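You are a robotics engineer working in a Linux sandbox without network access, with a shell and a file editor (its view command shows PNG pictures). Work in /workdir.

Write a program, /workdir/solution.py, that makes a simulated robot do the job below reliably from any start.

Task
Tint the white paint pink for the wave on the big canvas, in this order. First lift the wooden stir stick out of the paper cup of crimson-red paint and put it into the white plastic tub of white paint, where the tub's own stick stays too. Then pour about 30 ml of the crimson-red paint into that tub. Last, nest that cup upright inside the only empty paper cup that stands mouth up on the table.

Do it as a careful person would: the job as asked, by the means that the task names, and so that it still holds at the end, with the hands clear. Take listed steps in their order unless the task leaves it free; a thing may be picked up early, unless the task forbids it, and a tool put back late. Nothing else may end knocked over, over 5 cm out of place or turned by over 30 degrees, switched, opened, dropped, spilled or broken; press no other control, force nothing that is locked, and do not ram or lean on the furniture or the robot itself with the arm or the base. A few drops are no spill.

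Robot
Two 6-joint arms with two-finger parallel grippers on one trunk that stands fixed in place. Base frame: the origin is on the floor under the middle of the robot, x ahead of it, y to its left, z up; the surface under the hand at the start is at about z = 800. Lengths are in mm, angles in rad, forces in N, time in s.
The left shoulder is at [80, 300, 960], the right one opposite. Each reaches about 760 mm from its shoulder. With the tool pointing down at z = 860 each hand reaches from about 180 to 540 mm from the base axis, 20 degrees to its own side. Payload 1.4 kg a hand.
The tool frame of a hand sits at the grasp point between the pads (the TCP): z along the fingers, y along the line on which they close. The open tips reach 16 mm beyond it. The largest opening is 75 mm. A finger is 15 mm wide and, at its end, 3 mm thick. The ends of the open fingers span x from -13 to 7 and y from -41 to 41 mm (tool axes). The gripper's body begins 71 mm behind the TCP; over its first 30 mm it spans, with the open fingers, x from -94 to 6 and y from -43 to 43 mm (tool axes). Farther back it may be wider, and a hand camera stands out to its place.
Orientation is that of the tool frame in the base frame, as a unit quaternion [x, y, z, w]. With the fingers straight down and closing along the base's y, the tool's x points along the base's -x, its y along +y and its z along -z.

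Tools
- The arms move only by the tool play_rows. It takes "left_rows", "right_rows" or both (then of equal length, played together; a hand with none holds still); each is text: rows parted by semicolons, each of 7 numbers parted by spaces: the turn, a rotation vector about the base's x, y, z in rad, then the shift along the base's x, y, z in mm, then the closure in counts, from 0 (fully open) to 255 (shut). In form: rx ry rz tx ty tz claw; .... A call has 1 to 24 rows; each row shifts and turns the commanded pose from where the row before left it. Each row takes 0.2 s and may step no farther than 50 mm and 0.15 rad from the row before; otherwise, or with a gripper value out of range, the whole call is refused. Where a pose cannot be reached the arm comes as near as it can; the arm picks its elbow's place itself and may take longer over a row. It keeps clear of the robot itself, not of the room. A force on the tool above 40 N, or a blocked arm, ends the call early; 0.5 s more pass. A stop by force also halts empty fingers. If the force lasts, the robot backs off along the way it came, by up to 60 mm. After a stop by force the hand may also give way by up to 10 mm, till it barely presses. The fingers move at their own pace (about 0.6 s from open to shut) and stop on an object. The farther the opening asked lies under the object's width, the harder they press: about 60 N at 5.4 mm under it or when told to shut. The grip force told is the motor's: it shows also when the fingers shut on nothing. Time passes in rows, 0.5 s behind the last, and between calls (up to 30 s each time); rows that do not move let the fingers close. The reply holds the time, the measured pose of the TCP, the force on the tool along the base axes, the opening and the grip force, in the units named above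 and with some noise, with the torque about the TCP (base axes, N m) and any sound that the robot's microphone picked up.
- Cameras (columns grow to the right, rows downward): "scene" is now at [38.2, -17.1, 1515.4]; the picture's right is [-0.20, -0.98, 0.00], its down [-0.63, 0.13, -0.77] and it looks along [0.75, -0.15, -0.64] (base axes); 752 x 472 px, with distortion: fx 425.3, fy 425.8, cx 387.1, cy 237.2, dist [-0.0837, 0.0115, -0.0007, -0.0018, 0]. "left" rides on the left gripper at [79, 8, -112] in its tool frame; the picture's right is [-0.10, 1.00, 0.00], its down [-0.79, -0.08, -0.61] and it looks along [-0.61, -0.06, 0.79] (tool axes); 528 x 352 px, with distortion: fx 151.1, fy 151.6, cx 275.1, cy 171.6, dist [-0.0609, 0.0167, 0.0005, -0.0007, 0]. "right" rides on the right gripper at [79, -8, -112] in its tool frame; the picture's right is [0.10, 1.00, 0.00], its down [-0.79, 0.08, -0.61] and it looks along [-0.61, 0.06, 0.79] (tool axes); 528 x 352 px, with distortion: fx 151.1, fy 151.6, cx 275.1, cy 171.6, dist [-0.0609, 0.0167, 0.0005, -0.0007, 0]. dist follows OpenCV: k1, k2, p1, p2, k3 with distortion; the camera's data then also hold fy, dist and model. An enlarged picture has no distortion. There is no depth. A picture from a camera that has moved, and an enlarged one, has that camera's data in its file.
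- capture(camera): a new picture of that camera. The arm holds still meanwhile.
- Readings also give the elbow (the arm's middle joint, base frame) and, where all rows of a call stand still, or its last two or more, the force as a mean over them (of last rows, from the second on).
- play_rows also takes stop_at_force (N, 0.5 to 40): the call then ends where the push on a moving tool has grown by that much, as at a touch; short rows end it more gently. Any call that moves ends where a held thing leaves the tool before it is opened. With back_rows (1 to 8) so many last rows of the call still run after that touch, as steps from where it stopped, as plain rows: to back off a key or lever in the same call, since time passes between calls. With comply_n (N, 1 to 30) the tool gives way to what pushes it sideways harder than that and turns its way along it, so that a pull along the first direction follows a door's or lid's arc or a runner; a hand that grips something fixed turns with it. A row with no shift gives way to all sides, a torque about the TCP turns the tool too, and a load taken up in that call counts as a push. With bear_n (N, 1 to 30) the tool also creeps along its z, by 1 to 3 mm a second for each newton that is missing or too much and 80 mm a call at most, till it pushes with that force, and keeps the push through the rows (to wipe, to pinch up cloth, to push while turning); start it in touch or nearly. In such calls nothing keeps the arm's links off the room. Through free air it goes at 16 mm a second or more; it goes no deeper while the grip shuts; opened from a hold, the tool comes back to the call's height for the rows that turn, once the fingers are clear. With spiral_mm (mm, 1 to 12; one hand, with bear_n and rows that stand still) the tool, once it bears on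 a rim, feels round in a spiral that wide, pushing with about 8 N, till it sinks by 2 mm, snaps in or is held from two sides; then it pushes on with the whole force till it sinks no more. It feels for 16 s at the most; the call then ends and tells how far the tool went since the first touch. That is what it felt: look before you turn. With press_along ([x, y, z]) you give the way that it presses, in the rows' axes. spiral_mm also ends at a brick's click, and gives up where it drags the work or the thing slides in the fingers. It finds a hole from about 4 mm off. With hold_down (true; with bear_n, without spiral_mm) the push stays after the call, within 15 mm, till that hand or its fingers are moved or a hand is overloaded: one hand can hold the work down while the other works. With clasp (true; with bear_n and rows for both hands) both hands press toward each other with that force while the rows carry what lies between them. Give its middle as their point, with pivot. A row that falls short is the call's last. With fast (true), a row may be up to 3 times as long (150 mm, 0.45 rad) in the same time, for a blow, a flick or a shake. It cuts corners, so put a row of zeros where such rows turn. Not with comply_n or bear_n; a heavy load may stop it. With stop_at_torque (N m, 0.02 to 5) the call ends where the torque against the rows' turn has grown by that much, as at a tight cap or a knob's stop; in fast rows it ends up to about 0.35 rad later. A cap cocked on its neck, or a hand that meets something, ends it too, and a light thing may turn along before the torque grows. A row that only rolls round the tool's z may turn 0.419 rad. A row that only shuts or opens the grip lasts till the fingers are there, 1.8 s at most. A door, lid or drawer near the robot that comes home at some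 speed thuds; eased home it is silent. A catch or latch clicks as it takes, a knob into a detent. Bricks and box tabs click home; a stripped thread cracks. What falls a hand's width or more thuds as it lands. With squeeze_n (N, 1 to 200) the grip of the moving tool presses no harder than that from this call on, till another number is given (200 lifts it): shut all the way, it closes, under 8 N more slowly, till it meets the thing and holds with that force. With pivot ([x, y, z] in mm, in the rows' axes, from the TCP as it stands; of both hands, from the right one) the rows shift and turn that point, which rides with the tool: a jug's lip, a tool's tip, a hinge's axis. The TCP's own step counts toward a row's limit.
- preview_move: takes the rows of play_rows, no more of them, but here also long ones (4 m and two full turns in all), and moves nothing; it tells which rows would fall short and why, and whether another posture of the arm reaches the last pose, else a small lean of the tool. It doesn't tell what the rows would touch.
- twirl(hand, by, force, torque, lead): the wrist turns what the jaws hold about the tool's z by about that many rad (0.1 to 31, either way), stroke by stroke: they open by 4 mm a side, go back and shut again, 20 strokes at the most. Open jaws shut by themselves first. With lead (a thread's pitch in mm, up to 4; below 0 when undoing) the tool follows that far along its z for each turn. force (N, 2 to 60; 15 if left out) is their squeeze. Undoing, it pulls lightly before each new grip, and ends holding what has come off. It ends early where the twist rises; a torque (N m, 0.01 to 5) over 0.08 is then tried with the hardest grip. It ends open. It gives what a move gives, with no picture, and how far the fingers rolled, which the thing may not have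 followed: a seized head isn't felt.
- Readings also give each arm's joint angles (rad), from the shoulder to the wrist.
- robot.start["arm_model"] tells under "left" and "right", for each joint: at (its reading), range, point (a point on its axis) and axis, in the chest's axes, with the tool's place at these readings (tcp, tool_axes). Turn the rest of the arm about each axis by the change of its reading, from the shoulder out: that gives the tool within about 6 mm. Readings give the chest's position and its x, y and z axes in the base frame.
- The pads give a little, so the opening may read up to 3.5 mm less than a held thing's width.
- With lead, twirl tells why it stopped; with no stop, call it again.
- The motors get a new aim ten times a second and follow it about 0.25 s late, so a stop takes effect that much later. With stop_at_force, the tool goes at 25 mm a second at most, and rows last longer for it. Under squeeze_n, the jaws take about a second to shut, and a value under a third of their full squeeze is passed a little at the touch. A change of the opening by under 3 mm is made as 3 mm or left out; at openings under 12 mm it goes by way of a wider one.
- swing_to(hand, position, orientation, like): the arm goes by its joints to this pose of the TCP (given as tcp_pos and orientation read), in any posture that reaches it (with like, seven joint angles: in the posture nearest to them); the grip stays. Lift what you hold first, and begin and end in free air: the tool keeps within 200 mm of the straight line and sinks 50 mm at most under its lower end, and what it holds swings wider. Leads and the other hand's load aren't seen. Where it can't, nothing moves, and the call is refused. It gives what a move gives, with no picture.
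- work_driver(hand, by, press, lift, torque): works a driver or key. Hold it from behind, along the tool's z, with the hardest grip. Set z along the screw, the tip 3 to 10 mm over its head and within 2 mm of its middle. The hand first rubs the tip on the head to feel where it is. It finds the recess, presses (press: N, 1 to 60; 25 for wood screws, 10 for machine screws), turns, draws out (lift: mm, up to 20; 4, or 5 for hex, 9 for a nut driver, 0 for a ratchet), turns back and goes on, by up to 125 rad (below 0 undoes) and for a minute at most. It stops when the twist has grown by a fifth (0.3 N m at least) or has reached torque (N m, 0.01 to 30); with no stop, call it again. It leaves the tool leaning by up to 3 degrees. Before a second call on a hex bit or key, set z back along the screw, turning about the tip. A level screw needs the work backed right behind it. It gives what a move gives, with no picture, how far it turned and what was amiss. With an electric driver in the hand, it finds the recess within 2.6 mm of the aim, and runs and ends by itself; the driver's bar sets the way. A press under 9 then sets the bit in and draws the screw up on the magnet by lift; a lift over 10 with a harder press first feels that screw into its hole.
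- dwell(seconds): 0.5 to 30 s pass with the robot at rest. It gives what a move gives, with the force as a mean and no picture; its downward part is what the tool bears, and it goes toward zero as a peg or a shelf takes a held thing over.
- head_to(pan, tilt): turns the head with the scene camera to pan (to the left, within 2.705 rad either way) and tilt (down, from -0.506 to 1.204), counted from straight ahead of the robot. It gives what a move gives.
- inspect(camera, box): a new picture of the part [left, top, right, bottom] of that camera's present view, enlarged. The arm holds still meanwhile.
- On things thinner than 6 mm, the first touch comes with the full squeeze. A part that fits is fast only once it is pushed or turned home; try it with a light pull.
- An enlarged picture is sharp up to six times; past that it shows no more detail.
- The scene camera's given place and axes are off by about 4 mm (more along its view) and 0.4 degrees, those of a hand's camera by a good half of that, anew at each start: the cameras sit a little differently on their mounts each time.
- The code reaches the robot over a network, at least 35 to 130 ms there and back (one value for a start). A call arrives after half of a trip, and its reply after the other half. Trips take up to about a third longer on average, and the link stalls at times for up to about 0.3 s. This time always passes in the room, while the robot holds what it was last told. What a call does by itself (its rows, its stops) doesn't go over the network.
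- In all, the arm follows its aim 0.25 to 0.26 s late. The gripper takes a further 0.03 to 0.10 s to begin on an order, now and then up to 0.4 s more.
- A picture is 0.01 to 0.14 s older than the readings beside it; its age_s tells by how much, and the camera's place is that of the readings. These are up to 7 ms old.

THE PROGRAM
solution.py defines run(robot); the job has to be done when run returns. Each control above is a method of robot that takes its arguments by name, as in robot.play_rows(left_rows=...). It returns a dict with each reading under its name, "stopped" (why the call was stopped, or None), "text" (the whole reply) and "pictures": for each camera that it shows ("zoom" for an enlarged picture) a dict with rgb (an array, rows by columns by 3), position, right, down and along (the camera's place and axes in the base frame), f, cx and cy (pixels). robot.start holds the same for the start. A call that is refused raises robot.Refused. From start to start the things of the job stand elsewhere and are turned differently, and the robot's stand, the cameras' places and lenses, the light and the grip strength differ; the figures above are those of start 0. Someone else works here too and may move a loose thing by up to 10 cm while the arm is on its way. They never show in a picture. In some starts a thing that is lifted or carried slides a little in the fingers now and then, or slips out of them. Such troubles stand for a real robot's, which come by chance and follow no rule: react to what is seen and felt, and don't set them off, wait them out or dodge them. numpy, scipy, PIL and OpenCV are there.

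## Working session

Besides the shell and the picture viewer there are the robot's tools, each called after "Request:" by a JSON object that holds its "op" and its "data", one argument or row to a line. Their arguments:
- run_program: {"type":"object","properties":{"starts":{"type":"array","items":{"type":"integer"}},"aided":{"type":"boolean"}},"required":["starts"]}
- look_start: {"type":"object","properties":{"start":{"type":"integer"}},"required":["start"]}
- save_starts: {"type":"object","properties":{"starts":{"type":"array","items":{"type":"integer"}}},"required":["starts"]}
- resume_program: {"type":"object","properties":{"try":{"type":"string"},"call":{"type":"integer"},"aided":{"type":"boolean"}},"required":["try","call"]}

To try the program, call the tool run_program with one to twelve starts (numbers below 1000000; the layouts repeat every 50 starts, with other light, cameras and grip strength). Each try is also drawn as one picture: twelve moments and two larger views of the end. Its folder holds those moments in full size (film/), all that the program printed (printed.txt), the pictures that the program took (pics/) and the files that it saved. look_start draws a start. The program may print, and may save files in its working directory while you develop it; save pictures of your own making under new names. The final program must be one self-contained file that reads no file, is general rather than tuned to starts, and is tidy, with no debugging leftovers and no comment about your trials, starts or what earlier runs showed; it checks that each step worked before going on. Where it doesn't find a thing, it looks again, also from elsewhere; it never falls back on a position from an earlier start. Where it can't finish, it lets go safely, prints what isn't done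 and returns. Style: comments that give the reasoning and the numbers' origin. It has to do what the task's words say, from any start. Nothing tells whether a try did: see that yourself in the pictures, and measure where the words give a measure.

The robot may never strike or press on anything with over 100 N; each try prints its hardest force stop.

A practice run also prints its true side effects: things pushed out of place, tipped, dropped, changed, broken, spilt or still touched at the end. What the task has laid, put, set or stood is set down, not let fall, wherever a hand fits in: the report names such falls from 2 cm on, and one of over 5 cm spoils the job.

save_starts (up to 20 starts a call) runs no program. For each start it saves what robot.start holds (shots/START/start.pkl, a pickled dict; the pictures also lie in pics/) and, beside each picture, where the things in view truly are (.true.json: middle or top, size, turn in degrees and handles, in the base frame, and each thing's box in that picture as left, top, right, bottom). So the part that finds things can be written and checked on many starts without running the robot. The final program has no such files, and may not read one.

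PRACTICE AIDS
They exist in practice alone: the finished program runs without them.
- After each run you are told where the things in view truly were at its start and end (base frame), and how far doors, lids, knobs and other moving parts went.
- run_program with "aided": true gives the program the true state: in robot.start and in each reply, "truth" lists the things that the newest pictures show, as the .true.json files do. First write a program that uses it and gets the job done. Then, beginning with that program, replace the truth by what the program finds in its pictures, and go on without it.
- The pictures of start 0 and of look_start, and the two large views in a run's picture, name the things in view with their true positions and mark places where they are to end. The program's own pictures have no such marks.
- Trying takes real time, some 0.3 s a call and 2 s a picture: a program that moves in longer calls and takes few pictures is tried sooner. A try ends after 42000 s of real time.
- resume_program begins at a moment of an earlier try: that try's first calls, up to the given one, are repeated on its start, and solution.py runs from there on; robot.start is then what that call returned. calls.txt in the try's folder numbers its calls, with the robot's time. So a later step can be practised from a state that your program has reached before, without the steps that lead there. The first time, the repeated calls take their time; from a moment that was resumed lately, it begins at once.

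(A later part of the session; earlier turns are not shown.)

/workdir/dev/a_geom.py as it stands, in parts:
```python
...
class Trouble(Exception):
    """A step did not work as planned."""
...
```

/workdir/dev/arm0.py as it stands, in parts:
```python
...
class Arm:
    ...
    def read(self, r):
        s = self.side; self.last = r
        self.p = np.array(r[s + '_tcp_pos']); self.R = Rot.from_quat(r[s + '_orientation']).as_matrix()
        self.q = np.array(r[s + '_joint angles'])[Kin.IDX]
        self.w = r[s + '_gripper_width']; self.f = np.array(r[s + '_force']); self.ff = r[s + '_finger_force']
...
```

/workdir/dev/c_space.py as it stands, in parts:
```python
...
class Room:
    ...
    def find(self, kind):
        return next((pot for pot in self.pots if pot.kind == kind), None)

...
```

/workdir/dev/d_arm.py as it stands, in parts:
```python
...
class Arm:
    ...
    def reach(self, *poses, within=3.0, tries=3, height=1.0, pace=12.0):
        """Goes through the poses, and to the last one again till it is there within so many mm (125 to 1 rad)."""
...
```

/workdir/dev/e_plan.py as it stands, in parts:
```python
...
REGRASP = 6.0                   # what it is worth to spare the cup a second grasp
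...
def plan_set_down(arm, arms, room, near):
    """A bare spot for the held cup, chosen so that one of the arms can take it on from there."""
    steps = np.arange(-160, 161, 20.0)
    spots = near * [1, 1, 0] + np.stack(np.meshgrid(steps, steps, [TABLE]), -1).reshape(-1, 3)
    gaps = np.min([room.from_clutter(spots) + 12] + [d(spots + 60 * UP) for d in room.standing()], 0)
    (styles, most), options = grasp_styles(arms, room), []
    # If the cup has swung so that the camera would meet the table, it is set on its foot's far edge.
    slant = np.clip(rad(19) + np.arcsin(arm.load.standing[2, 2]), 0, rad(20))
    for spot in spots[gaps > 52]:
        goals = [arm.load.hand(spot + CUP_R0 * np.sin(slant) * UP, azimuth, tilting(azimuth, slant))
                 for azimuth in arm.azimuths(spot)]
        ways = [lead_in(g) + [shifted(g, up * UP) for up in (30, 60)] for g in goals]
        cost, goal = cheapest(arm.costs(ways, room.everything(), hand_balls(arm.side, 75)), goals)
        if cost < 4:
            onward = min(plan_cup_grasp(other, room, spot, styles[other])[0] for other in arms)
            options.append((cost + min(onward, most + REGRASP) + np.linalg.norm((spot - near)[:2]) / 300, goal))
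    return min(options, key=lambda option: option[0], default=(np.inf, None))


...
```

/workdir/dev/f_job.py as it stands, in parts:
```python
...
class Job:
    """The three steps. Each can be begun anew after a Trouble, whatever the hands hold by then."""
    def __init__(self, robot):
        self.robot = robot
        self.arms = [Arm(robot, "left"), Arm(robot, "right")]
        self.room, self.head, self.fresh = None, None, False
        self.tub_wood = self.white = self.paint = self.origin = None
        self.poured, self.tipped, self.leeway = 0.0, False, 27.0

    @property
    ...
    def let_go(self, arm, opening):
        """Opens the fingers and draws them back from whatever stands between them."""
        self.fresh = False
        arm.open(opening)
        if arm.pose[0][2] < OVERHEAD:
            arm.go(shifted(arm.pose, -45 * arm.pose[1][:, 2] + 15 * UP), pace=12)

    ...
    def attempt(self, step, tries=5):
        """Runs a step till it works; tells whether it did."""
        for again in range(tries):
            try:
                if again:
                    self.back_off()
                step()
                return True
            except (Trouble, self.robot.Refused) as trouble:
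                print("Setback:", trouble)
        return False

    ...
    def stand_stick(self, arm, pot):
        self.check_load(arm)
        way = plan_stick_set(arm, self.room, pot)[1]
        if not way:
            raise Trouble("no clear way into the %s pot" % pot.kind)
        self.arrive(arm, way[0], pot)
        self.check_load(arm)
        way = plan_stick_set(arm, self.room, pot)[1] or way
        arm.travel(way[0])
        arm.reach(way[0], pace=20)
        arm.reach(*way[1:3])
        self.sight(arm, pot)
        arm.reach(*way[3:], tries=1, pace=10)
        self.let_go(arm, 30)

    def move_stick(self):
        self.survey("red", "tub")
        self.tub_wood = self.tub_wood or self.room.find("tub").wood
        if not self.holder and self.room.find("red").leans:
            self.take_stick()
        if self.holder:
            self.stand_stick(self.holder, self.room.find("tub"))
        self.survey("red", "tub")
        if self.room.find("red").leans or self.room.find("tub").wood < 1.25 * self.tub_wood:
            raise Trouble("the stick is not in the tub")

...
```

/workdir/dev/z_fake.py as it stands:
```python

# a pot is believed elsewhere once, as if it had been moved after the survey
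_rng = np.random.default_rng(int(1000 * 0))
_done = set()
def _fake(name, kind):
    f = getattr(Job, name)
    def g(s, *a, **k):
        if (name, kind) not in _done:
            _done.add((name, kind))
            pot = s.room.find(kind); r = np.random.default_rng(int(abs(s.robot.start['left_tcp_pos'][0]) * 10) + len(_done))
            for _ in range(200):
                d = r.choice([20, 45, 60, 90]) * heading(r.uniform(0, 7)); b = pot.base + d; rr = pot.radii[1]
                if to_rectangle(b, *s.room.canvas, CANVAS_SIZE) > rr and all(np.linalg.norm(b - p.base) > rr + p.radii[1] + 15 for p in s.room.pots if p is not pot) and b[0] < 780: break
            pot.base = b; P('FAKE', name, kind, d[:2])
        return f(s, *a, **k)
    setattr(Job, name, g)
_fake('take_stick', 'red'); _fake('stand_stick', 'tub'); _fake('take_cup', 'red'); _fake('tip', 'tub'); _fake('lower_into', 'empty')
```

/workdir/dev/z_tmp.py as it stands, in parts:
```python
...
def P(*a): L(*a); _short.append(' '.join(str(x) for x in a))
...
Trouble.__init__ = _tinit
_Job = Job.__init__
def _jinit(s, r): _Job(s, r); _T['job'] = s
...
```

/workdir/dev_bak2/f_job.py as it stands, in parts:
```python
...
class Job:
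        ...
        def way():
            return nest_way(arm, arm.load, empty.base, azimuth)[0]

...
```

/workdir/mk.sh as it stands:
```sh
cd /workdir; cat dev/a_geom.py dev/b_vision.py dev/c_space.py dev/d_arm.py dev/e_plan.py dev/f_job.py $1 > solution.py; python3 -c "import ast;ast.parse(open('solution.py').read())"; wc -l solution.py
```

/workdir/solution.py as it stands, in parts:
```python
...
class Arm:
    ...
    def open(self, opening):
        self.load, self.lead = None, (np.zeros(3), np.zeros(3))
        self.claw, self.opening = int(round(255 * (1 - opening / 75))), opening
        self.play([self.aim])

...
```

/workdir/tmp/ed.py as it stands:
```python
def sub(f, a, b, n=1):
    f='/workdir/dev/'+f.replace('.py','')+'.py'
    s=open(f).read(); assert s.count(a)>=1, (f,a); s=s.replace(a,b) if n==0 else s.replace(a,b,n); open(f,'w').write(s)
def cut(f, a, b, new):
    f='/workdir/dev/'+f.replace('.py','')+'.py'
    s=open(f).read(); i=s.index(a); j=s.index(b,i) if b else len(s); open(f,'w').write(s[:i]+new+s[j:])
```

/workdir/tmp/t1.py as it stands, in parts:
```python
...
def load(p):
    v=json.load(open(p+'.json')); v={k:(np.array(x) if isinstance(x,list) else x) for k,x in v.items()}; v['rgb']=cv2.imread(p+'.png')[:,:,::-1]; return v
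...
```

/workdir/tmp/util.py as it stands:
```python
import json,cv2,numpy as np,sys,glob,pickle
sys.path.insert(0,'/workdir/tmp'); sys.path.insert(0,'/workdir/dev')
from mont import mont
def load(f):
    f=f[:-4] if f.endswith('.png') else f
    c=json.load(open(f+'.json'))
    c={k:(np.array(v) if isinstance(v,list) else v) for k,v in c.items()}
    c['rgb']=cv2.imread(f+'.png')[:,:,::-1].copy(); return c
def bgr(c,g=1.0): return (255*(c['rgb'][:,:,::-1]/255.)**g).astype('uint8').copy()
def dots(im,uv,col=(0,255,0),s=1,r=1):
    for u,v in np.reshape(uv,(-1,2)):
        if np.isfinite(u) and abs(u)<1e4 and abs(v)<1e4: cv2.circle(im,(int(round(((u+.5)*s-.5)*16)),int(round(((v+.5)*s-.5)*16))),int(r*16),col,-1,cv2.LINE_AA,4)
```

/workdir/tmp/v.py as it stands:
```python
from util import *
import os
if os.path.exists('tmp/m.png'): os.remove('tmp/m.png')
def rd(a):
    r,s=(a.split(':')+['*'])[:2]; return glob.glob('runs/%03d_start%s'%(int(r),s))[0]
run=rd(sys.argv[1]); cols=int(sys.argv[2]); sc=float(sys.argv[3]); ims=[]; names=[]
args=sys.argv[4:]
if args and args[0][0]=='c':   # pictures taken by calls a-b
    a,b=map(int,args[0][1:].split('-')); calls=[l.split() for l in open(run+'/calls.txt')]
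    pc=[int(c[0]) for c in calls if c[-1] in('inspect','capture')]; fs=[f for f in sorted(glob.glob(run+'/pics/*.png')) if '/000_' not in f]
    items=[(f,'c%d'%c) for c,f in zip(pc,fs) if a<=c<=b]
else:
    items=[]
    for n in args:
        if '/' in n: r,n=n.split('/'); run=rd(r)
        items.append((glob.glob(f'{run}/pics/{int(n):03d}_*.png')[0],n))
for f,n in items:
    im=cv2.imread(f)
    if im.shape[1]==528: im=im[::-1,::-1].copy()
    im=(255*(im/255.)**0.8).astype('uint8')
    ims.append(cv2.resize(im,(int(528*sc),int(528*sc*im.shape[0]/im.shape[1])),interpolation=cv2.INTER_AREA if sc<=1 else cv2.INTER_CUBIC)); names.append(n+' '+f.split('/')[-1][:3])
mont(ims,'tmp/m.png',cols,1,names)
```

View /workdir/tmp/m.png

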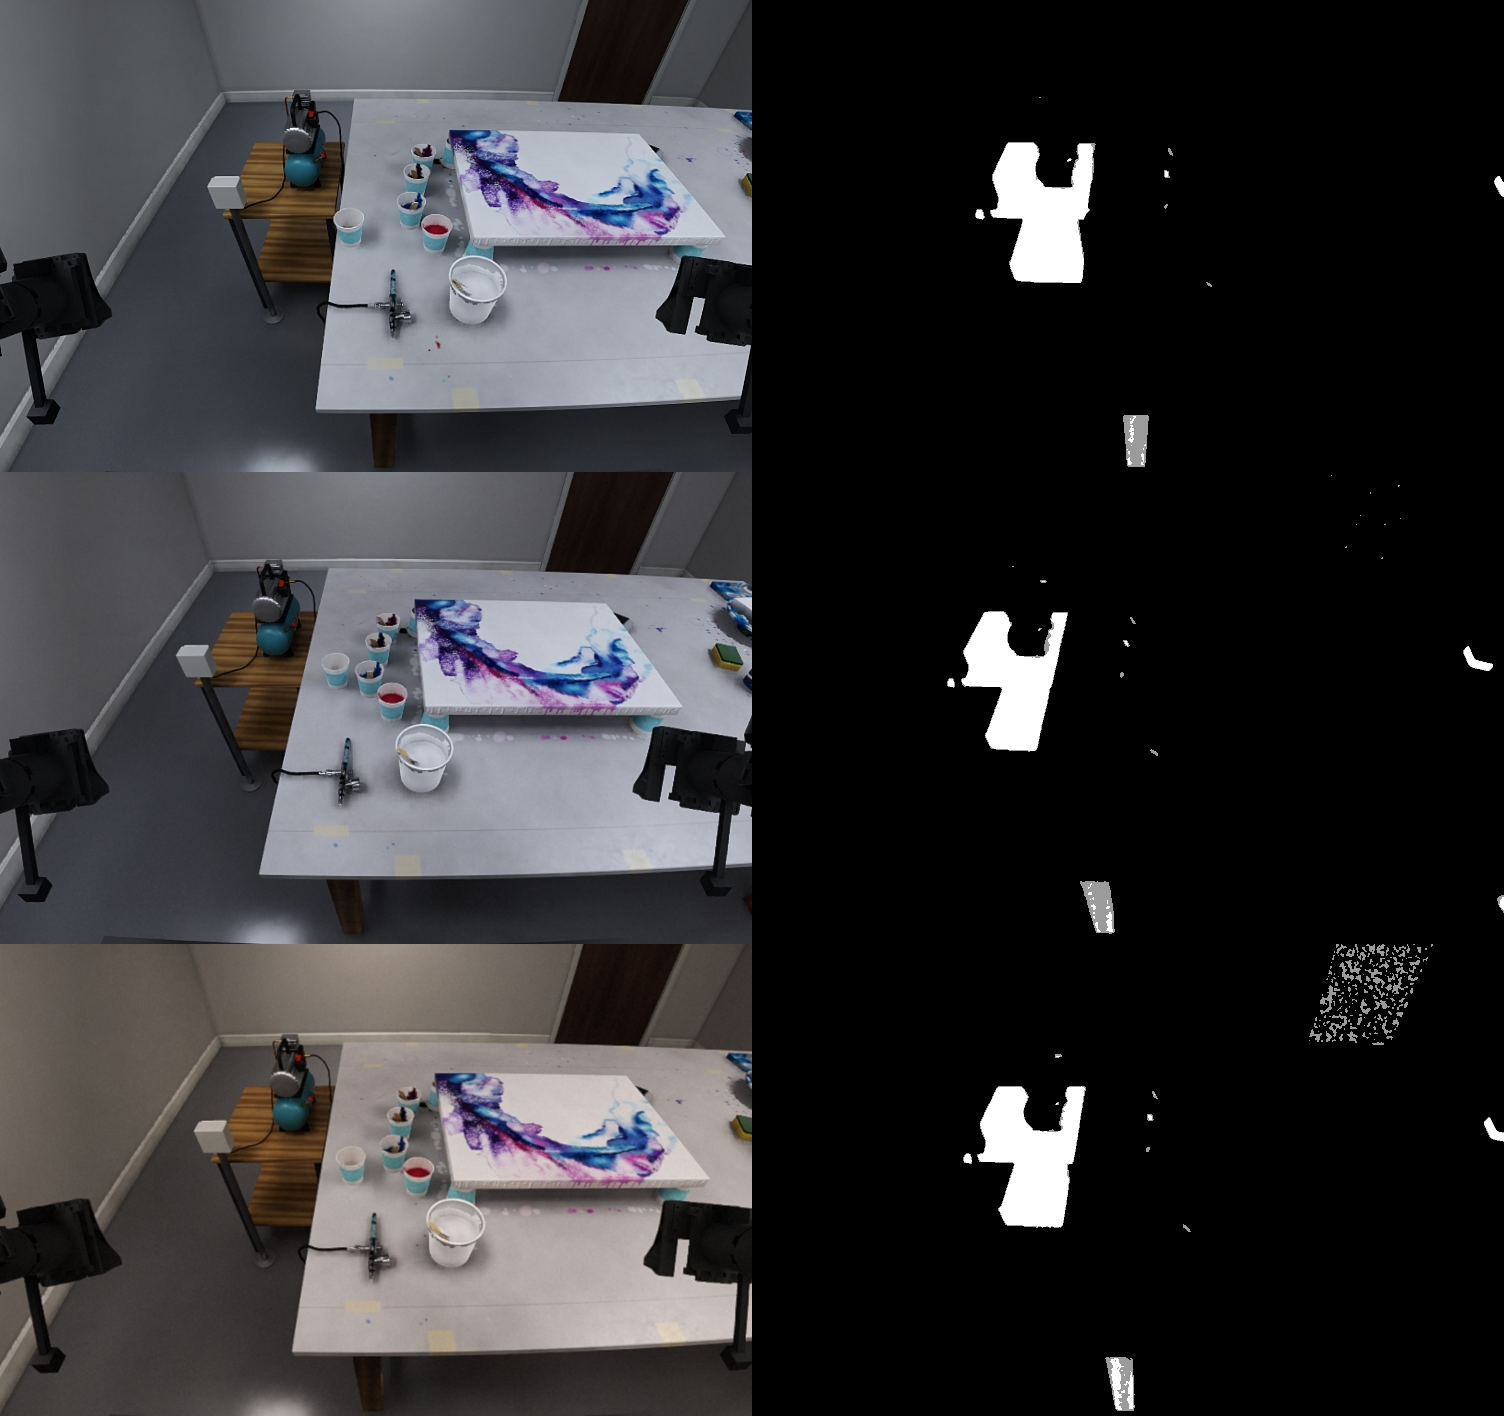

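```bash
cd /workdir/tmp; cat > e57.py <<'EOF'
from ed import *
sub('f_job','''        arm.reach(*way[3:], tries=1, pace=10)
        self.let_go(arm, 30)
''','''        arm.reach(*way[3:], tries=1, pace=10)
        if arm.width < arm.load.narrowest:
            raise Trouble("the stick has left the fingers")
        self.stick_set = True
        self.let_go(arm, 30)
''')
sub('f_job','''        if self.room.find("red").leans or self.room.find("tub").wood < 1.25 * self.tub_wood:
''','''        # Two sticks show twice the wood of one, unless one hides the other. That is taken to be so
        # only if the hand has let the stick go on the tub's bottom, from where it can't fall out.
        least = (0.9 if self.stick_set else 1.2) * self.tub_wood
        if self.room.find("red").leans or self.room.find("tub").wood < least:
''')
sub('f_job','''        self.tub_wood = self.white = self.paint = self.origin = None
        self.poured, self.tipped, self.leeway = 0.0, False, 27.0
''','''        self.leeway = 27.0                          # mm; see sight
        self.tub_wood, self.stick_set = None, False
        self.origin = None                          # where the cup was last taken
        self.paint = self.white = None              # the cup's ml and the tub's level before the pour
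        self.poured, self.tipped = 0.0, False
''')
sub('f_job','''        self.room, self.head, self.fresh = None, None, False
''','''        self.room, self.head = None, None
        self.fresh = False                          # whether the room is still as last surveyed
''')
sub('f_job','''            except (Trouble, self.robot.Refused) as trouble:
                print("Setback:", trouble)
''','''            except Exception as trouble:            # whatever it is, the hands must not be left full
                print("Setback:", trouble)
''')
sub('z_dbg','''_Job = Job.__init__''','''_at = Job.attempt
def _attempt(s, step, *a):
    def g():
        try: step()
        except Trouble: raise
        except Exception: P('BUG', _tb.format_exc()[-400:]); raise
    return _at(s, g, *a)
Job.attempt = _attempt
_Job = Job.__init__''')
EOF
python3 e57.py; cd ..; cat dev/z_dbg.py dev/z_fake.py > dev/z_tmp.py; sh mk.sh dev/z_tmp.py; export OMP_NUM_THREADS=1 OPENBLAS_NUM_THREADS=1; MOVE=1 python3 tmp/mock.py 0 29 20 | cut -c1-300
```

```text
1721 solution.py
0 move red [-36.  63.]; stick l az-32 p25; set az-57 p40; cup l az-49 p19; pour az-47 as80 m18; nest az-21 p15 h29 sl4 13s
29 move red [-38.  15.]; stick l az-32 p25; set az-57 p40; cup l az-52 p19; pour az-47 as-80 m18; nest az4 p16 h29 sl3 13s
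20 move tub [-69.  20.]; stick l az-32 p20; set az-58 p35; GAP -2 in take_cup:218; cup r az-5 p19; GAP -2 in take_cup:223; down [706.  -9.]; cup l az-50 p19; pour az-43 as-80 m18; nest az-5 p19 h31 sl0 27s
```

Request:
{"op": "run_program", "data": {
  "starts": [64,55,70,52]
}}

```text
start 64: the program ran to its end; ended at 325 s after 247 calls; force stops 0; side effects: none; picture: runs/051_start64/film.png
truly, at the start (base frame, mm): magenta stir stick middle [625.0, -62.0, 867.0], turned 148.0 degrees; white paint tub middle [460.0, -135.0, 854.0], turned 90.0 degrees; magenta paint cup middle [643.0, -73.0, 839.0], turned 90.0 degrees; empty paper cup middle [720.0, 80.0, 839.0], turned 161.0 degrees; white stir stick middle [457.0, -126.0, 861.0], turned 109.0 degrees; upturned paper cup middle [604.0, -178.0, 839.0], turned -50.0 degrees; airbrush middle [472.0, 42.0, 808.0], turned 179.0 degrees; airbrush trigger middle [462.0, 15.0, 811.0], slid to -0.0 (shut 0.0, open 3.0); blue stir stick middle [708.0, -18.0, 867.0], turned -173.0 degrees; large wet canvas middle [800.0, -450.0, 893.0], turned 90.0 degrees; blue paint cup middle [729.0, -16.0, 839.0], turned 90.0 degrees
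truly, at the end (base frame, mm): magenta stir stick middle [446.0, -131.0, 863.0], turned 111.0 degrees; white paint tub middle [460.0, -135.0, 854.0], turned 90.0 degrees; magenta paint cup middle [728.0, 76.0, 868.0], turned 82.0 degrees; empty paper cup middle [728.0, 75.0, 839.0], turned 157.0 degrees; white stir stick middle [460.0, -125.0, 861.0], turned 111.0 degrees; upturned paper cup middle [604.0, -178.0, 839.0], turned -50.0 degrees
truly, parts that move: airbrush trigger slides from 0 (shut) to 3 (open) mm: -0 at the start, -0 to -0 on the way, -0 at the end
Setback: the red pot was moved
Setback: the tub pot was moved
Setback: the red pot was moved
Setback: the tub pot is not where it was
Setback: the empty pot was moved
Done: about 34 ml poured.
FAKE take_stick red [ 16.7 -11. ]
TROUBLE 17 the red pot was moved
shut l 14.5 [604.8 -44.  910.4] az-30 p24
FAKE stand_stick tub [-22.6  38.9]
TROUBLE 54 the tub pot was moved
release stick [ 447.6 -144.   806.3] tilt 12.2
FAKE take_cup red [-20.   40.3]
TROUBLE 94 the red pot was moved
shut l 59.0 [646.  -70.1 863.7] az-14 p24
FAKE tip tub [-89.7  -7.5]
TROUBLE 136 the tub pot is not where it was
meter: paint 87 poured 0 tilt 65.5 (nom 64.0) true None 0 0 0 1 2 4 7 9 12 15 18 21 23 24 26 26 24 27 29
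poured 33.8
FAKE lower_into empty [-16.4  11.5]
TROUBLE 208 the empty pot was moved
release cup [733.4  81.8 843.9] tilt 12.8

start 55: the program ran to its end; ended at 300 s after 230 calls; force stops 0; side effects: none; picture: runs/051_start55/film.png
truly, at the start (base frame, mm): magenta stir stick middle [675.0, -12.0, 867.0], turned 148.0 degrees; white paint tub middle [510.0, -85.0, 854.0], turned 90.0 degrees; magenta paint cup middle [693.0, -23.0, 839.0], turned 90.0 degrees; empty paper cup middle [683.0, 118.0, 839.0], turned -157.0 degrees; white stir stick middle [507.0, -76.0, 861.0], turned 109.0 degrees; airbrush middle [522.0, 92.0, 808.0], turned 179.0 degrees; airbrush trigger middle [512.0, 65.0, 811.0], slid to -0.0 (shut 0.0, open 3.0); upturned paper cup middle [654.0, -128.0, 839.0], turned -50.0 degrees
truly, at the end (base frame, mm): magenta stir stick middle [496.0, -80.0, 863.0], turned 110.0 degrees; white paint tub middle [510.0, -85.0, 854.0], turned 90.0 degrees; magenta paint cup middle [682.0, 117.0, 869.0], turned 79.0 degrees; empty paper cup middle [682.0, 117.0, 839.0], turned -157.0 degrees
truly, parts that move: airbrush trigger slides from 0 (shut) to 3 (open) mm: -0 at the start, -0 to -0 on the way, -0 at the end
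Setback: the red pot was moved
Setback: the tub pot was moved
Setback: the red pot was moved
Setback: the tub pot was moved
Setback: the empty pot was moved
Done: about 26 ml poured.
FAKE take_stick red [-59.2   9.9]
TROUBLE 16 the red pot was moved
shut l 14.5 [654.8  -5.  907.9] az-32 p25
FAKE stand_stick tub [-59.7  -5.7]
TROUBLE 52 the tub pot was moved
release stick [ 495.5 -103.8  803.9] tilt 12.0
FAKE take_cup red [-23.8  38.2]
TROUBLE 88 the red pot was moved
shut l 58.2 [693.5 -30.4 864.1] az-13 p24
FAKE tip tub [-30.2  33.3]
TROUBLE 124 the tub pot was moved
meter: paint 89 poured 0 tilt 65.1 (nom 63.7) true None 1 0 0 0 1 2 4 6 10 12 15 17 19 20 21 21 24 28
poured 26.4
FAKE lower_into empty [43.6 11. ]
TROUBLE 192 the empty pot was moved
release cup [686.1 110.6 831.2] tilt 0.4

start 70: the program ran to its end; ended at 471 s after 319 calls; force stops 0; side effects: none; picture: runs/051_start70/film.png
truly, at the start (base frame, mm): magenta stir stick middle [725.0, -62.0, 867.0], turned 148.0 degrees; white paint tub middle [560.0, -135.0, 854.0], turned 90.0 degrees; magenta paint cup middle [743.0, -73.0, 839.0], turned 90.0 degrees; empty paper cup middle [770.0, 107.0, 839.0], turned -68.0 degrees; white stir stick middle [557.0, -126.0, 861.0], turned 109.0 degrees; airbrush middle [572.0, 42.0, 808.0], turned 179.0 degrees; upturned paper cup middle [704.0, -178.0, 839.0], turned -50.0 degrees; airbrush trigger middle [562.0, 15.0, 811.0], slid to -0.0 (shut 0.0, open 3.0)
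truly, at the end (base frame, mm): magenta stir stick middle [545.0, -130.0, 863.0], turned 110.0 degrees; white paint tub middle [560.0, -135.0, 854.0], turned 90.0 degrees; magenta paint cup middle [771.0, 107.0, 869.0], turned 120.0 degrees; empty paper cup middle [771.0, 107.0, 839.0], turned -69.0 degrees; white stir stick middle [559.0, -126.0, 861.0], turned 110.0 degrees
truly, parts that move: airbrush trigger slides from 0 (shut) to 3 (open) mm: -0 at the start, -0 to -0 on the way, -0 at the end
Setback: the red pot was moved
Setback: the tub pot was moved
Setback: no arm has a clear way
Setback: the tub pot was moved
Setback: the empty pot was moved
Done: about 31 ml poured.
FAKE take_stick red [-34.1  49.4]
TROUBLE 16 the red pot was moved
shut l 14.4 [710.5 -42.2 910.5] az-32 p20
FAKE stand_stick tub [ 15.7 -12.4]
TROUBLE 54 the tub pot was moved
release stick [ 553.2 -150.2  806.6] tilt 19.9
FAKE take_cup red [-11.7 -16.2]
TROUBLE 87 no arm has a clear way
shut r 59.3 [749.2 -68.3 867.8] az-11 p19
release cup [615.8  -9.  798.8] tilt 0.8
shut l 59.7 [617.1 -11.1 862. ] az-38 p25
FAKE tip tub [ 4.7 59.8]
TROUBLE 163 the tub pot was moved
meter: paint 79 poured 0 tilt 67.7 (nom 66.4) true None 0 0 0 0 0 0 3 4 7 9 13 15 15 18 21 23 24 26 27 27 28
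poured 31.4
release cup [620.1 -15.1 800.2] tilt 0.6
shut l 56.9 [623.6 -17.  864.5] az-41 p24
FAKE lower_into empty [-44.8   4.1]
TROUBLE 280 the empty pot was moved
release cup [781.5 110.1 829.4] tilt 6.2

start 52: the program ran to its end; ended at 266 s after 276 calls; force stops 0; side effects: none; picture: runs/051_start52/film.png
truly, at the start (base frame, mm): magenta stir stick middle [675.0, -112.0, 867.0], turned 148.0 degrees; white paint tub middle [510.0, -185.0, 854.0], turned 90.0 degrees; magenta paint cup middle [693.0, -123.0, 839.0], turned 90.0 degrees; empty paper cup middle [715.0, 88.0, 839.0], turned 10.0 degrees; white stir stick middle [507.0, -176.0, 861.0], turned 109.0 degrees; upturned paper cup middle [654.0, -228.0, 839.0], turned -50.0 degrees; airbrush trigger middle [512.0, -35.0, 811.0], slid to -0.0 (shut 0.0, open 3.0); airbrush middle [522.0, -8.0, 808.0], turned 179.0 degrees; blue stir stick middle [758.0, -68.0, 867.0], turned -173.0 degrees
truly, at the end (base frame, mm): magenta stir stick middle [519.0, -165.0, 865.0], turned 130.0 degrees; white paint tub middle [510.0, -185.0, 854.0], turned 90.0 degrees; magenta paint cup middle [555.0, -49.0, 845.0], turned 103.0 degrees; empty paper cup middle [715.0, 88.0, 839.0], turned 10.0 degrees; white stir stick middle [506.0, -177.0, 861.0], turned 111.0 degrees; upturned paper cup middle [654.0, -228.0, 839.0], turned -50.0 degrees
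truly, parts that move: airbrush trigger slides from 0 (shut) to 3 (open) mm: -0 at the start, -0 to -0 on the way, -0 at the end
Setback: the red pot is not where it was
Setback: the tub pot was moved
Setback: the red pot was not found
Setback: the red pot was not found
Setback: the red pot was not found
Setback: the red pot was not found
Setback: the red pot was not found
Not done: the paint is not poured; the cup is not nested
FAKE take_stick red [-3.8 89.9]
TROUBLE 18 the red pot is not where it was
shut l 14.6 [647.4 -91.7 906.9] az-30 p20
FAKE stand_stick tub [  4.  -44.8]
TROUBLE 53 the tub pot was moved
release stick [ 533.8 -181.5  807.4] tilt 20.2
FAKE take_cup red [  1.7 -19.9]
shut r 61.0 [ 683.8 -135.9  863.8] az-25 p21
release cup [560.1 -57.9 809.3] tilt 2.8
TROUBLE 146 the red pot was not found
TROUBLE 177 the red pot was not found
TROUBLE 207 the red pot was not found
TROUBLE 237 the red pot was not found
TROUBLE 268 the red pot was not found
```

```bash
cd /workdir; grep -v "weak" runs/051_start52/log.txt | sed -n '/FAKE take_cup/,/not found/p' | cut -c1-230; python3 tmp/v.py 51:52 4 0.75 c100-124
```

```text
 86 FAKE take_cup red [  1.7 -19.9]
 91   sight [ -6.7  -5.7 -16.5] ax [4.4 4.6] off [ -9.9 -11.6  11. ] twist [ 4.6 -4.4  0. ] tcp-base [-137.7   46.9  211.5]
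 93 reach r [ 643.4 -116.5  918.2] az-25 p21 miss [ 0.3 -1.3  1.1] tw [-0.2 -0.5 -0.1] lead [ 0.8 -0.3  0.9] slack 45
 95   sight [-1.4  0.4 -0. ] ax [ 0.1 -0.6] off [ -8.7 -10.9  10.7] twist [ 4.1 -4.5  0. ] tcp-base [-46.6  21.5 118.8]
 96 reach r [ 650.2 -119.6  877.3] az-25 p21 miss [ 0.2 -1.   1.3] tw [ 0.1 -0.7 -0.2] lead [ 0.8 -0.3  0.9] slack 49
 98   sight [-0.3  0.5 -1.2] ax [ 0.4 -0.1] off [ -9.  -11.2  11.6] twist [ 4.  -4.9  0. ] tcp-base [-41.3  17.4  79.4]
 99 reach r [ 668.8 -128.1  869.5] az-25 p21 miss [ 0.8 -0.5  1.1] tw [-0.2 -0.4 -0.2] lead [ 0.8 -0.3  0.9] slack 35
101   sight [ 0.8  0.6 -0.3] ax [ 0.  -0.3] off [ -9.8 -11.5  11.9] twist [ 3.7 -4.9  0.1] tcp-base [-22.4   9.5  71.1]
102 reach r [ 684.1 -135.2  863. ] az-25 p21 miss [ 0.1 -1.   1. ] tw [-0.2 -0.5 -0.4] lead [ 0.8 -0.3  0.9] slack 25
104   sight [0.6 0.7 0. ] ax [ 0.1 -0.1] off [-10.4 -12.   11.9] twist [ 3.6 -5.   0.1] tcp-base [-7.9  2.  64.1]
107 shut r 61.0 [ 683.8 -135.9  863.8] az-25 p21
109   load cup [57.9 -0.7 29.5] [ -0.2 -20. ] w 61.0
113 reach r [543.6 -57.  889.5] az-4 p20 miss [ 1.2 -1.2  0.4] tw [ 0.5 -0.2 -0.1] lead [4.9 1.  9.2] slack 141
114 release cup [560.1 -57.9 809.3] tilt 2.8
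146 TROUBLE 146 the red pot was not found
```

View /workdir/tmp/m.png

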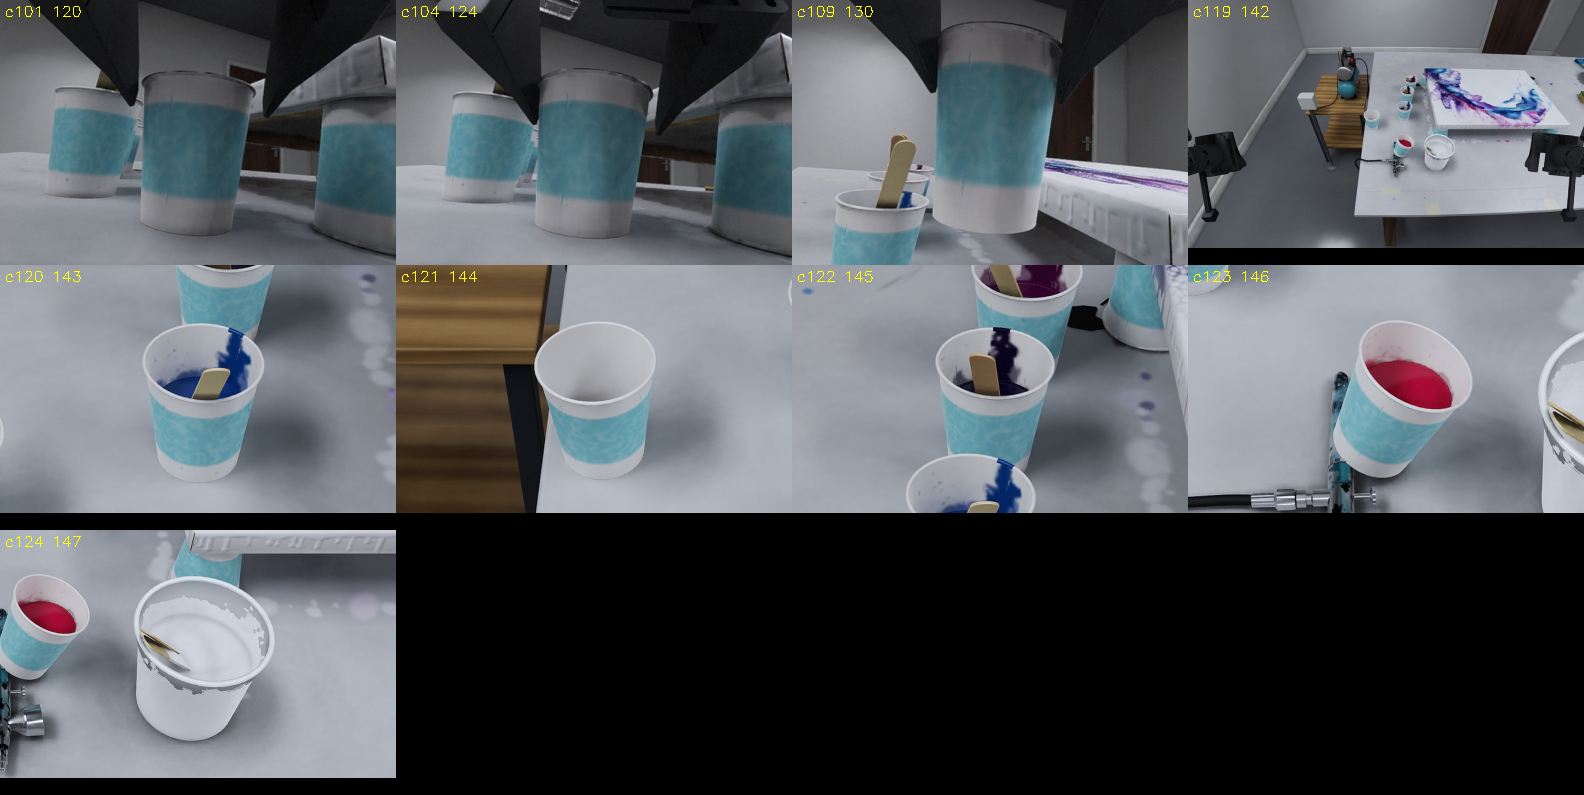

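```bash
cd /workdir/tmp; cat > e58.py <<'EOF'
from ed import *
sub('e_plan','''    for spot in spots[gaps > 52]:
''','''    for spot, gap in zip(spots[gaps > 52], gaps[gaps > 52]):
''')
sub('e_plan','''            options.append((cost + min(onward, most + REGRASP) + np.linalg.norm((spot - near)[:2]) / 300, goal))
''','''            cost += 3 * np.exp((52 - gap) / 12) + np.linalg.norm((spot - near)[:2]) / 300
            options.append((cost + min(onward, most + REGRASP), goal))
''')
EOF
python3 e58.py; cd ..; grep -v "weak\|survey" runs/051_start64/log.txt | sed -n '/FAKE take_cup/,$p' | grep -v sight | cut -c1-150;  grep -v "weak\|survey" runs/051_start70/log.txt | sed -n '/FAKE take_cup/,$p' | grep "load\|shut\|release" | cut -c1-150
```

```text
 91 FAKE take_cup red [-20.   40.3]
 94 TROUBLE 94 the red pot was moved
111 reach l [603.3 -59.5 920.5] az-14 p24 miss [-1.5 -1.5  0.1] tw [ 0.2  0.2 -0.2] lead [-0.9 -1.3  0.2] slack 61
115 reach l [610.4 -61.3 879.3] az-14 p24 miss [ 0.4 -1.3  0.2] tw [-0.1 -0.2 -0.2] lead [ 1.3 -0.5  2.4] slack 61
119 reach l [629.9 -66.2 870.3] az-14 p24 miss [0.2 0.  0.7] tw [0.  0.2 0.1] lead [-0.4  0.5  0.6] slack 43
122 reach l [645.8 -70.3 863. ] az-14 p24 miss [-1.3 -0.5 -1.5] tw [ 0.2  0.2 -0. ] lead [-0.4  0.5  0.6] slack 31
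127 shut l 59.0 [646.  -70.1 863.7] az-14 p24
129   load cup [58.2 -0.8 28.4] [  0.9 -23.9] w 59.0
129 FAKE tip tub [-89.7  -7.5]
133   load cup [57.8 -1.5 28.4] [  1.  -24.6] w 59.0
134 reach l [ 358.9 -145.6 1007.9] az-76 p24 miss [-0.3 -0.4 -0. ] tw [ 0.  -0.2  0.1] lead [ 1.4 -1.9 10.1] slack 134
136 TROUBLE 136 the tub pot is not where it was
137 shut l 59.0 [ 358.8 -146.  1007.6] az-75 p24
149   load cup [55.8 -1.3 30.5] [  1.4 -26.9] w 59.0
153   load cup [53.6 -3.4 34.1] [  2.6 -30.4] w 59.0
154 reach l [ 448.6 -140.  1007.3] az-73 p28 miss [ 0.5 -0.8  1.3] tw [-0.  -0.   0.4] lead [ 0.8 -2.8 10.9] slack 66
158 reach l [ 448.6 -140.   989.3] az-73 p28 miss [ 0.6 -1.   2.7] tw [-0.1 -0.1  0.3] lead [-0.  -2.   8.3] slack 54
161   load cup [54.2 -3.8 33.6] [  2.5 -30.7] w 59.0
199 meter: paint 87 poured 0 tilt 65.5 (nom 64.0) true None 0 0 0 1 2 4 7 9 12 15 18 21 23 24 26 26 24 27 29
205 poured 33.8
206   load cup [53.9 -2.6 34.8] [  2.5 -29.7] w 58.7
206 FAKE lower_into empty [-16.4  11.5]
208 TROUBLE 208 the empty pot was moved
209 shut l 58.7 [ 620.   120.9 1005.7] az-18 p30
220   load cup [50.  -3.6 38.8] [  3.6 -35. ] w 58.7
226   load cup [48.2 -4.4 37. ] [  3.2 -41.4] w 58.7
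227 reach l [697.9  92.4 970.7] az-18 p32 miss [-0.5 -0.2  2.1] tw [ 0.4  0.  -0.1] lead [ 1.3 -1.   7.8] slack 10
230 reach l [717.7  85.9 950.2] az-18 p28 miss [-1.5 -0.6 -2.3] tw [ 0.1  0.6 -0.2] lead [ 1.3 -1.   7.8] slack 13
233 reach l [721.2  84.8 922.5] az-18 p30 miss [ 0.7 -0.2  4.1] tw [-0.1 -0.5  0.2] lead [ 1.3 -1.   7.8] slack 11
236 reach l [722.7  84.3 899. ] az-18 p29 miss [0.5 0.3 4.6] tw [-0.2 -0.1  0.3] lead [ 1.3 -1.   7.8] slack 13
237 release cup [733.4  81.8 843.9] tilt 12.8
117 shut r 59.3 [749.2 -68.3 867.8] az-11 p19
120   load cup [63.6  0.3 24. ] [ -0.6 -17.8] w 59.3
126 release cup [615.8  -9.  798.8] tilt 0.8
158 shut l 59.7 [617.1 -11.1 862. ] az-38 p25
160   load cup [58.5 -1.6 35. ] [  1.3 -28.5] w 58.1
164 shut l 58.1 [554.9 -82.2 998.5] az-36 p30
175   load cup [58.6 -4.  36.2] [  3.6 -30. ] w 58.1
180   load cup [58.3 -4.2 37.5] [  3.8 -30.1] w 58.1
187   load cup [59.6 -4.6 37.9] [  3.5 -29.1] w 58.1
236   load cup [58.  -4.7 32.5] [  3.7 -33.3] w 58.1
239 release cup [620.1 -15.1 800.2] tilt 0.6
273 shut l 56.9 [623.6 -17.  864.5] az-41 p24
275   load cup [58.7 -0.4 28.9] [  0.4 -24.9] w 59.3
281 shut l 59.3 [ 620.5  140.7 1002.1] az-5 p26
292   load cup [58.8  0.  27.7] [  0.3 -25. ] w 59.3
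298   load cup [57.8  1.6 28.7] [ -1.3 -27.1] w 58.1
309 release cup [781.5 110.1 829.4] tilt 6.2
```

```bash
cd /workdir; sh mk.sh; awk 'length>120{print FILENAME":"FNR": "$0}' dev/[a-f]_*.py; python3 - <<'EOF'
import ast,re,collections
s=open('/workdir/solution.py').read(); t=ast.parse(s)
names=collections.Counter(re.findall(r'[A-Za-z_]\w*',s))
for n in ast.walk(t):
    if isinstance(n,(ast.FunctionDef,ast.ClassDef)) and names[n.name]<2: print('unused',n.name)
    if isinstance(n,ast.Name) and isinstance(n.ctx,ast.Store) and names[n.id]<2: print('unused',n.id)
    if isinstance(n,ast.Attribute) and isinstance(n.ctx,ast.Store) and names[n.attr]<2: print('unused attr',n.attr)
for f in ast.walk(t):
    if isinstance(f,ast.FunctionDef):
        st={n.id for n in ast.walk(f) if isinstance(n,ast.Name) and isinstance(n.ctx,ast.Store)}|{a.arg for a in f.args.args}
        ld={n.id for n in ast.walk(f) if isinstance(n,ast.Name) and isinstance(n.ctx,ast.Load)}
        if st-ld-{'_','self'}: print(f.name,st-ld)
EOF
sed -n '/^def fit_round/,/^def best_place/p' dev/b_vision.py
```

```text
1613 solution.py
dev/a_geom.py:34: MAP = np.stack(np.meshgrid(np.arange(150, 1300, MAP_STEP), np.arange(-900, 700, MAP_STEP), [0.0], indexing="ij"), -1)[:, :, 0]
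dev/a_geom.py:101:     return np.maximum(np.abs(d @ heading(azimuth)) - size[0] / 2, np.abs(d @ heading(azimuth + np.pi / 2)) - size[1] / 2)
dev/b_vision.py:415:         inner, rim, outer = (cv2.warpAffine(light, np.array([[1, 0, -way[1] * r], [0, 1, -way[0] * r]]), light.shape[::-1])
dev/d_arm.py:113:         short = any("out of reach" in key for key in self.reply) or np.linalg.norm(turn_vector(last[1] @ self.read[1].T)) > 0.15
dev/e_plan.py:31:                 goals.append((top - STICK_GRIP * along, np.column_stack([np.cross(closing, fingers), closing, fingers])))
dev/e_plan.py:44:         way = [arm.load.hand((5 + part * (pot.height + 12)) * UP, azimuth, tilting(azimuth + np.pi, slant + part * more))
dev/f_job.py:327:             arm.travel(arm.viewpoint(nest_way(arm, arm.load, empty.base, azimuth)[0][0], empty, self.room.standing(empty)))
cup_guesses {'_', 'count'}
def fit_round(view, outline, base, axis, place, lean, reaches):
    """Fits a round thing's foot and axis, known to `place` mm and `lean` rad; also gives the share seen."""
    e1 = unit(np.cross(axis, view["position"] - base))
    e2, middle = np.cross(axis, e1), base + 40 * axis

    def pose(q):
        tilted = unit(axis + q[3] * e1 + q[4] * e2)
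        return middle + q[:3] - 40 * tilted, tilted

    q, seen = fit_edges(view, lambda q: outline(view["position"], *pose(q)), np.zeros(5),
                        np.r_[np.broadcast_to(place, 3), lean, lean], reaches)
    return (*pose(q), seen)


def best_place(view, score, base, search):
```

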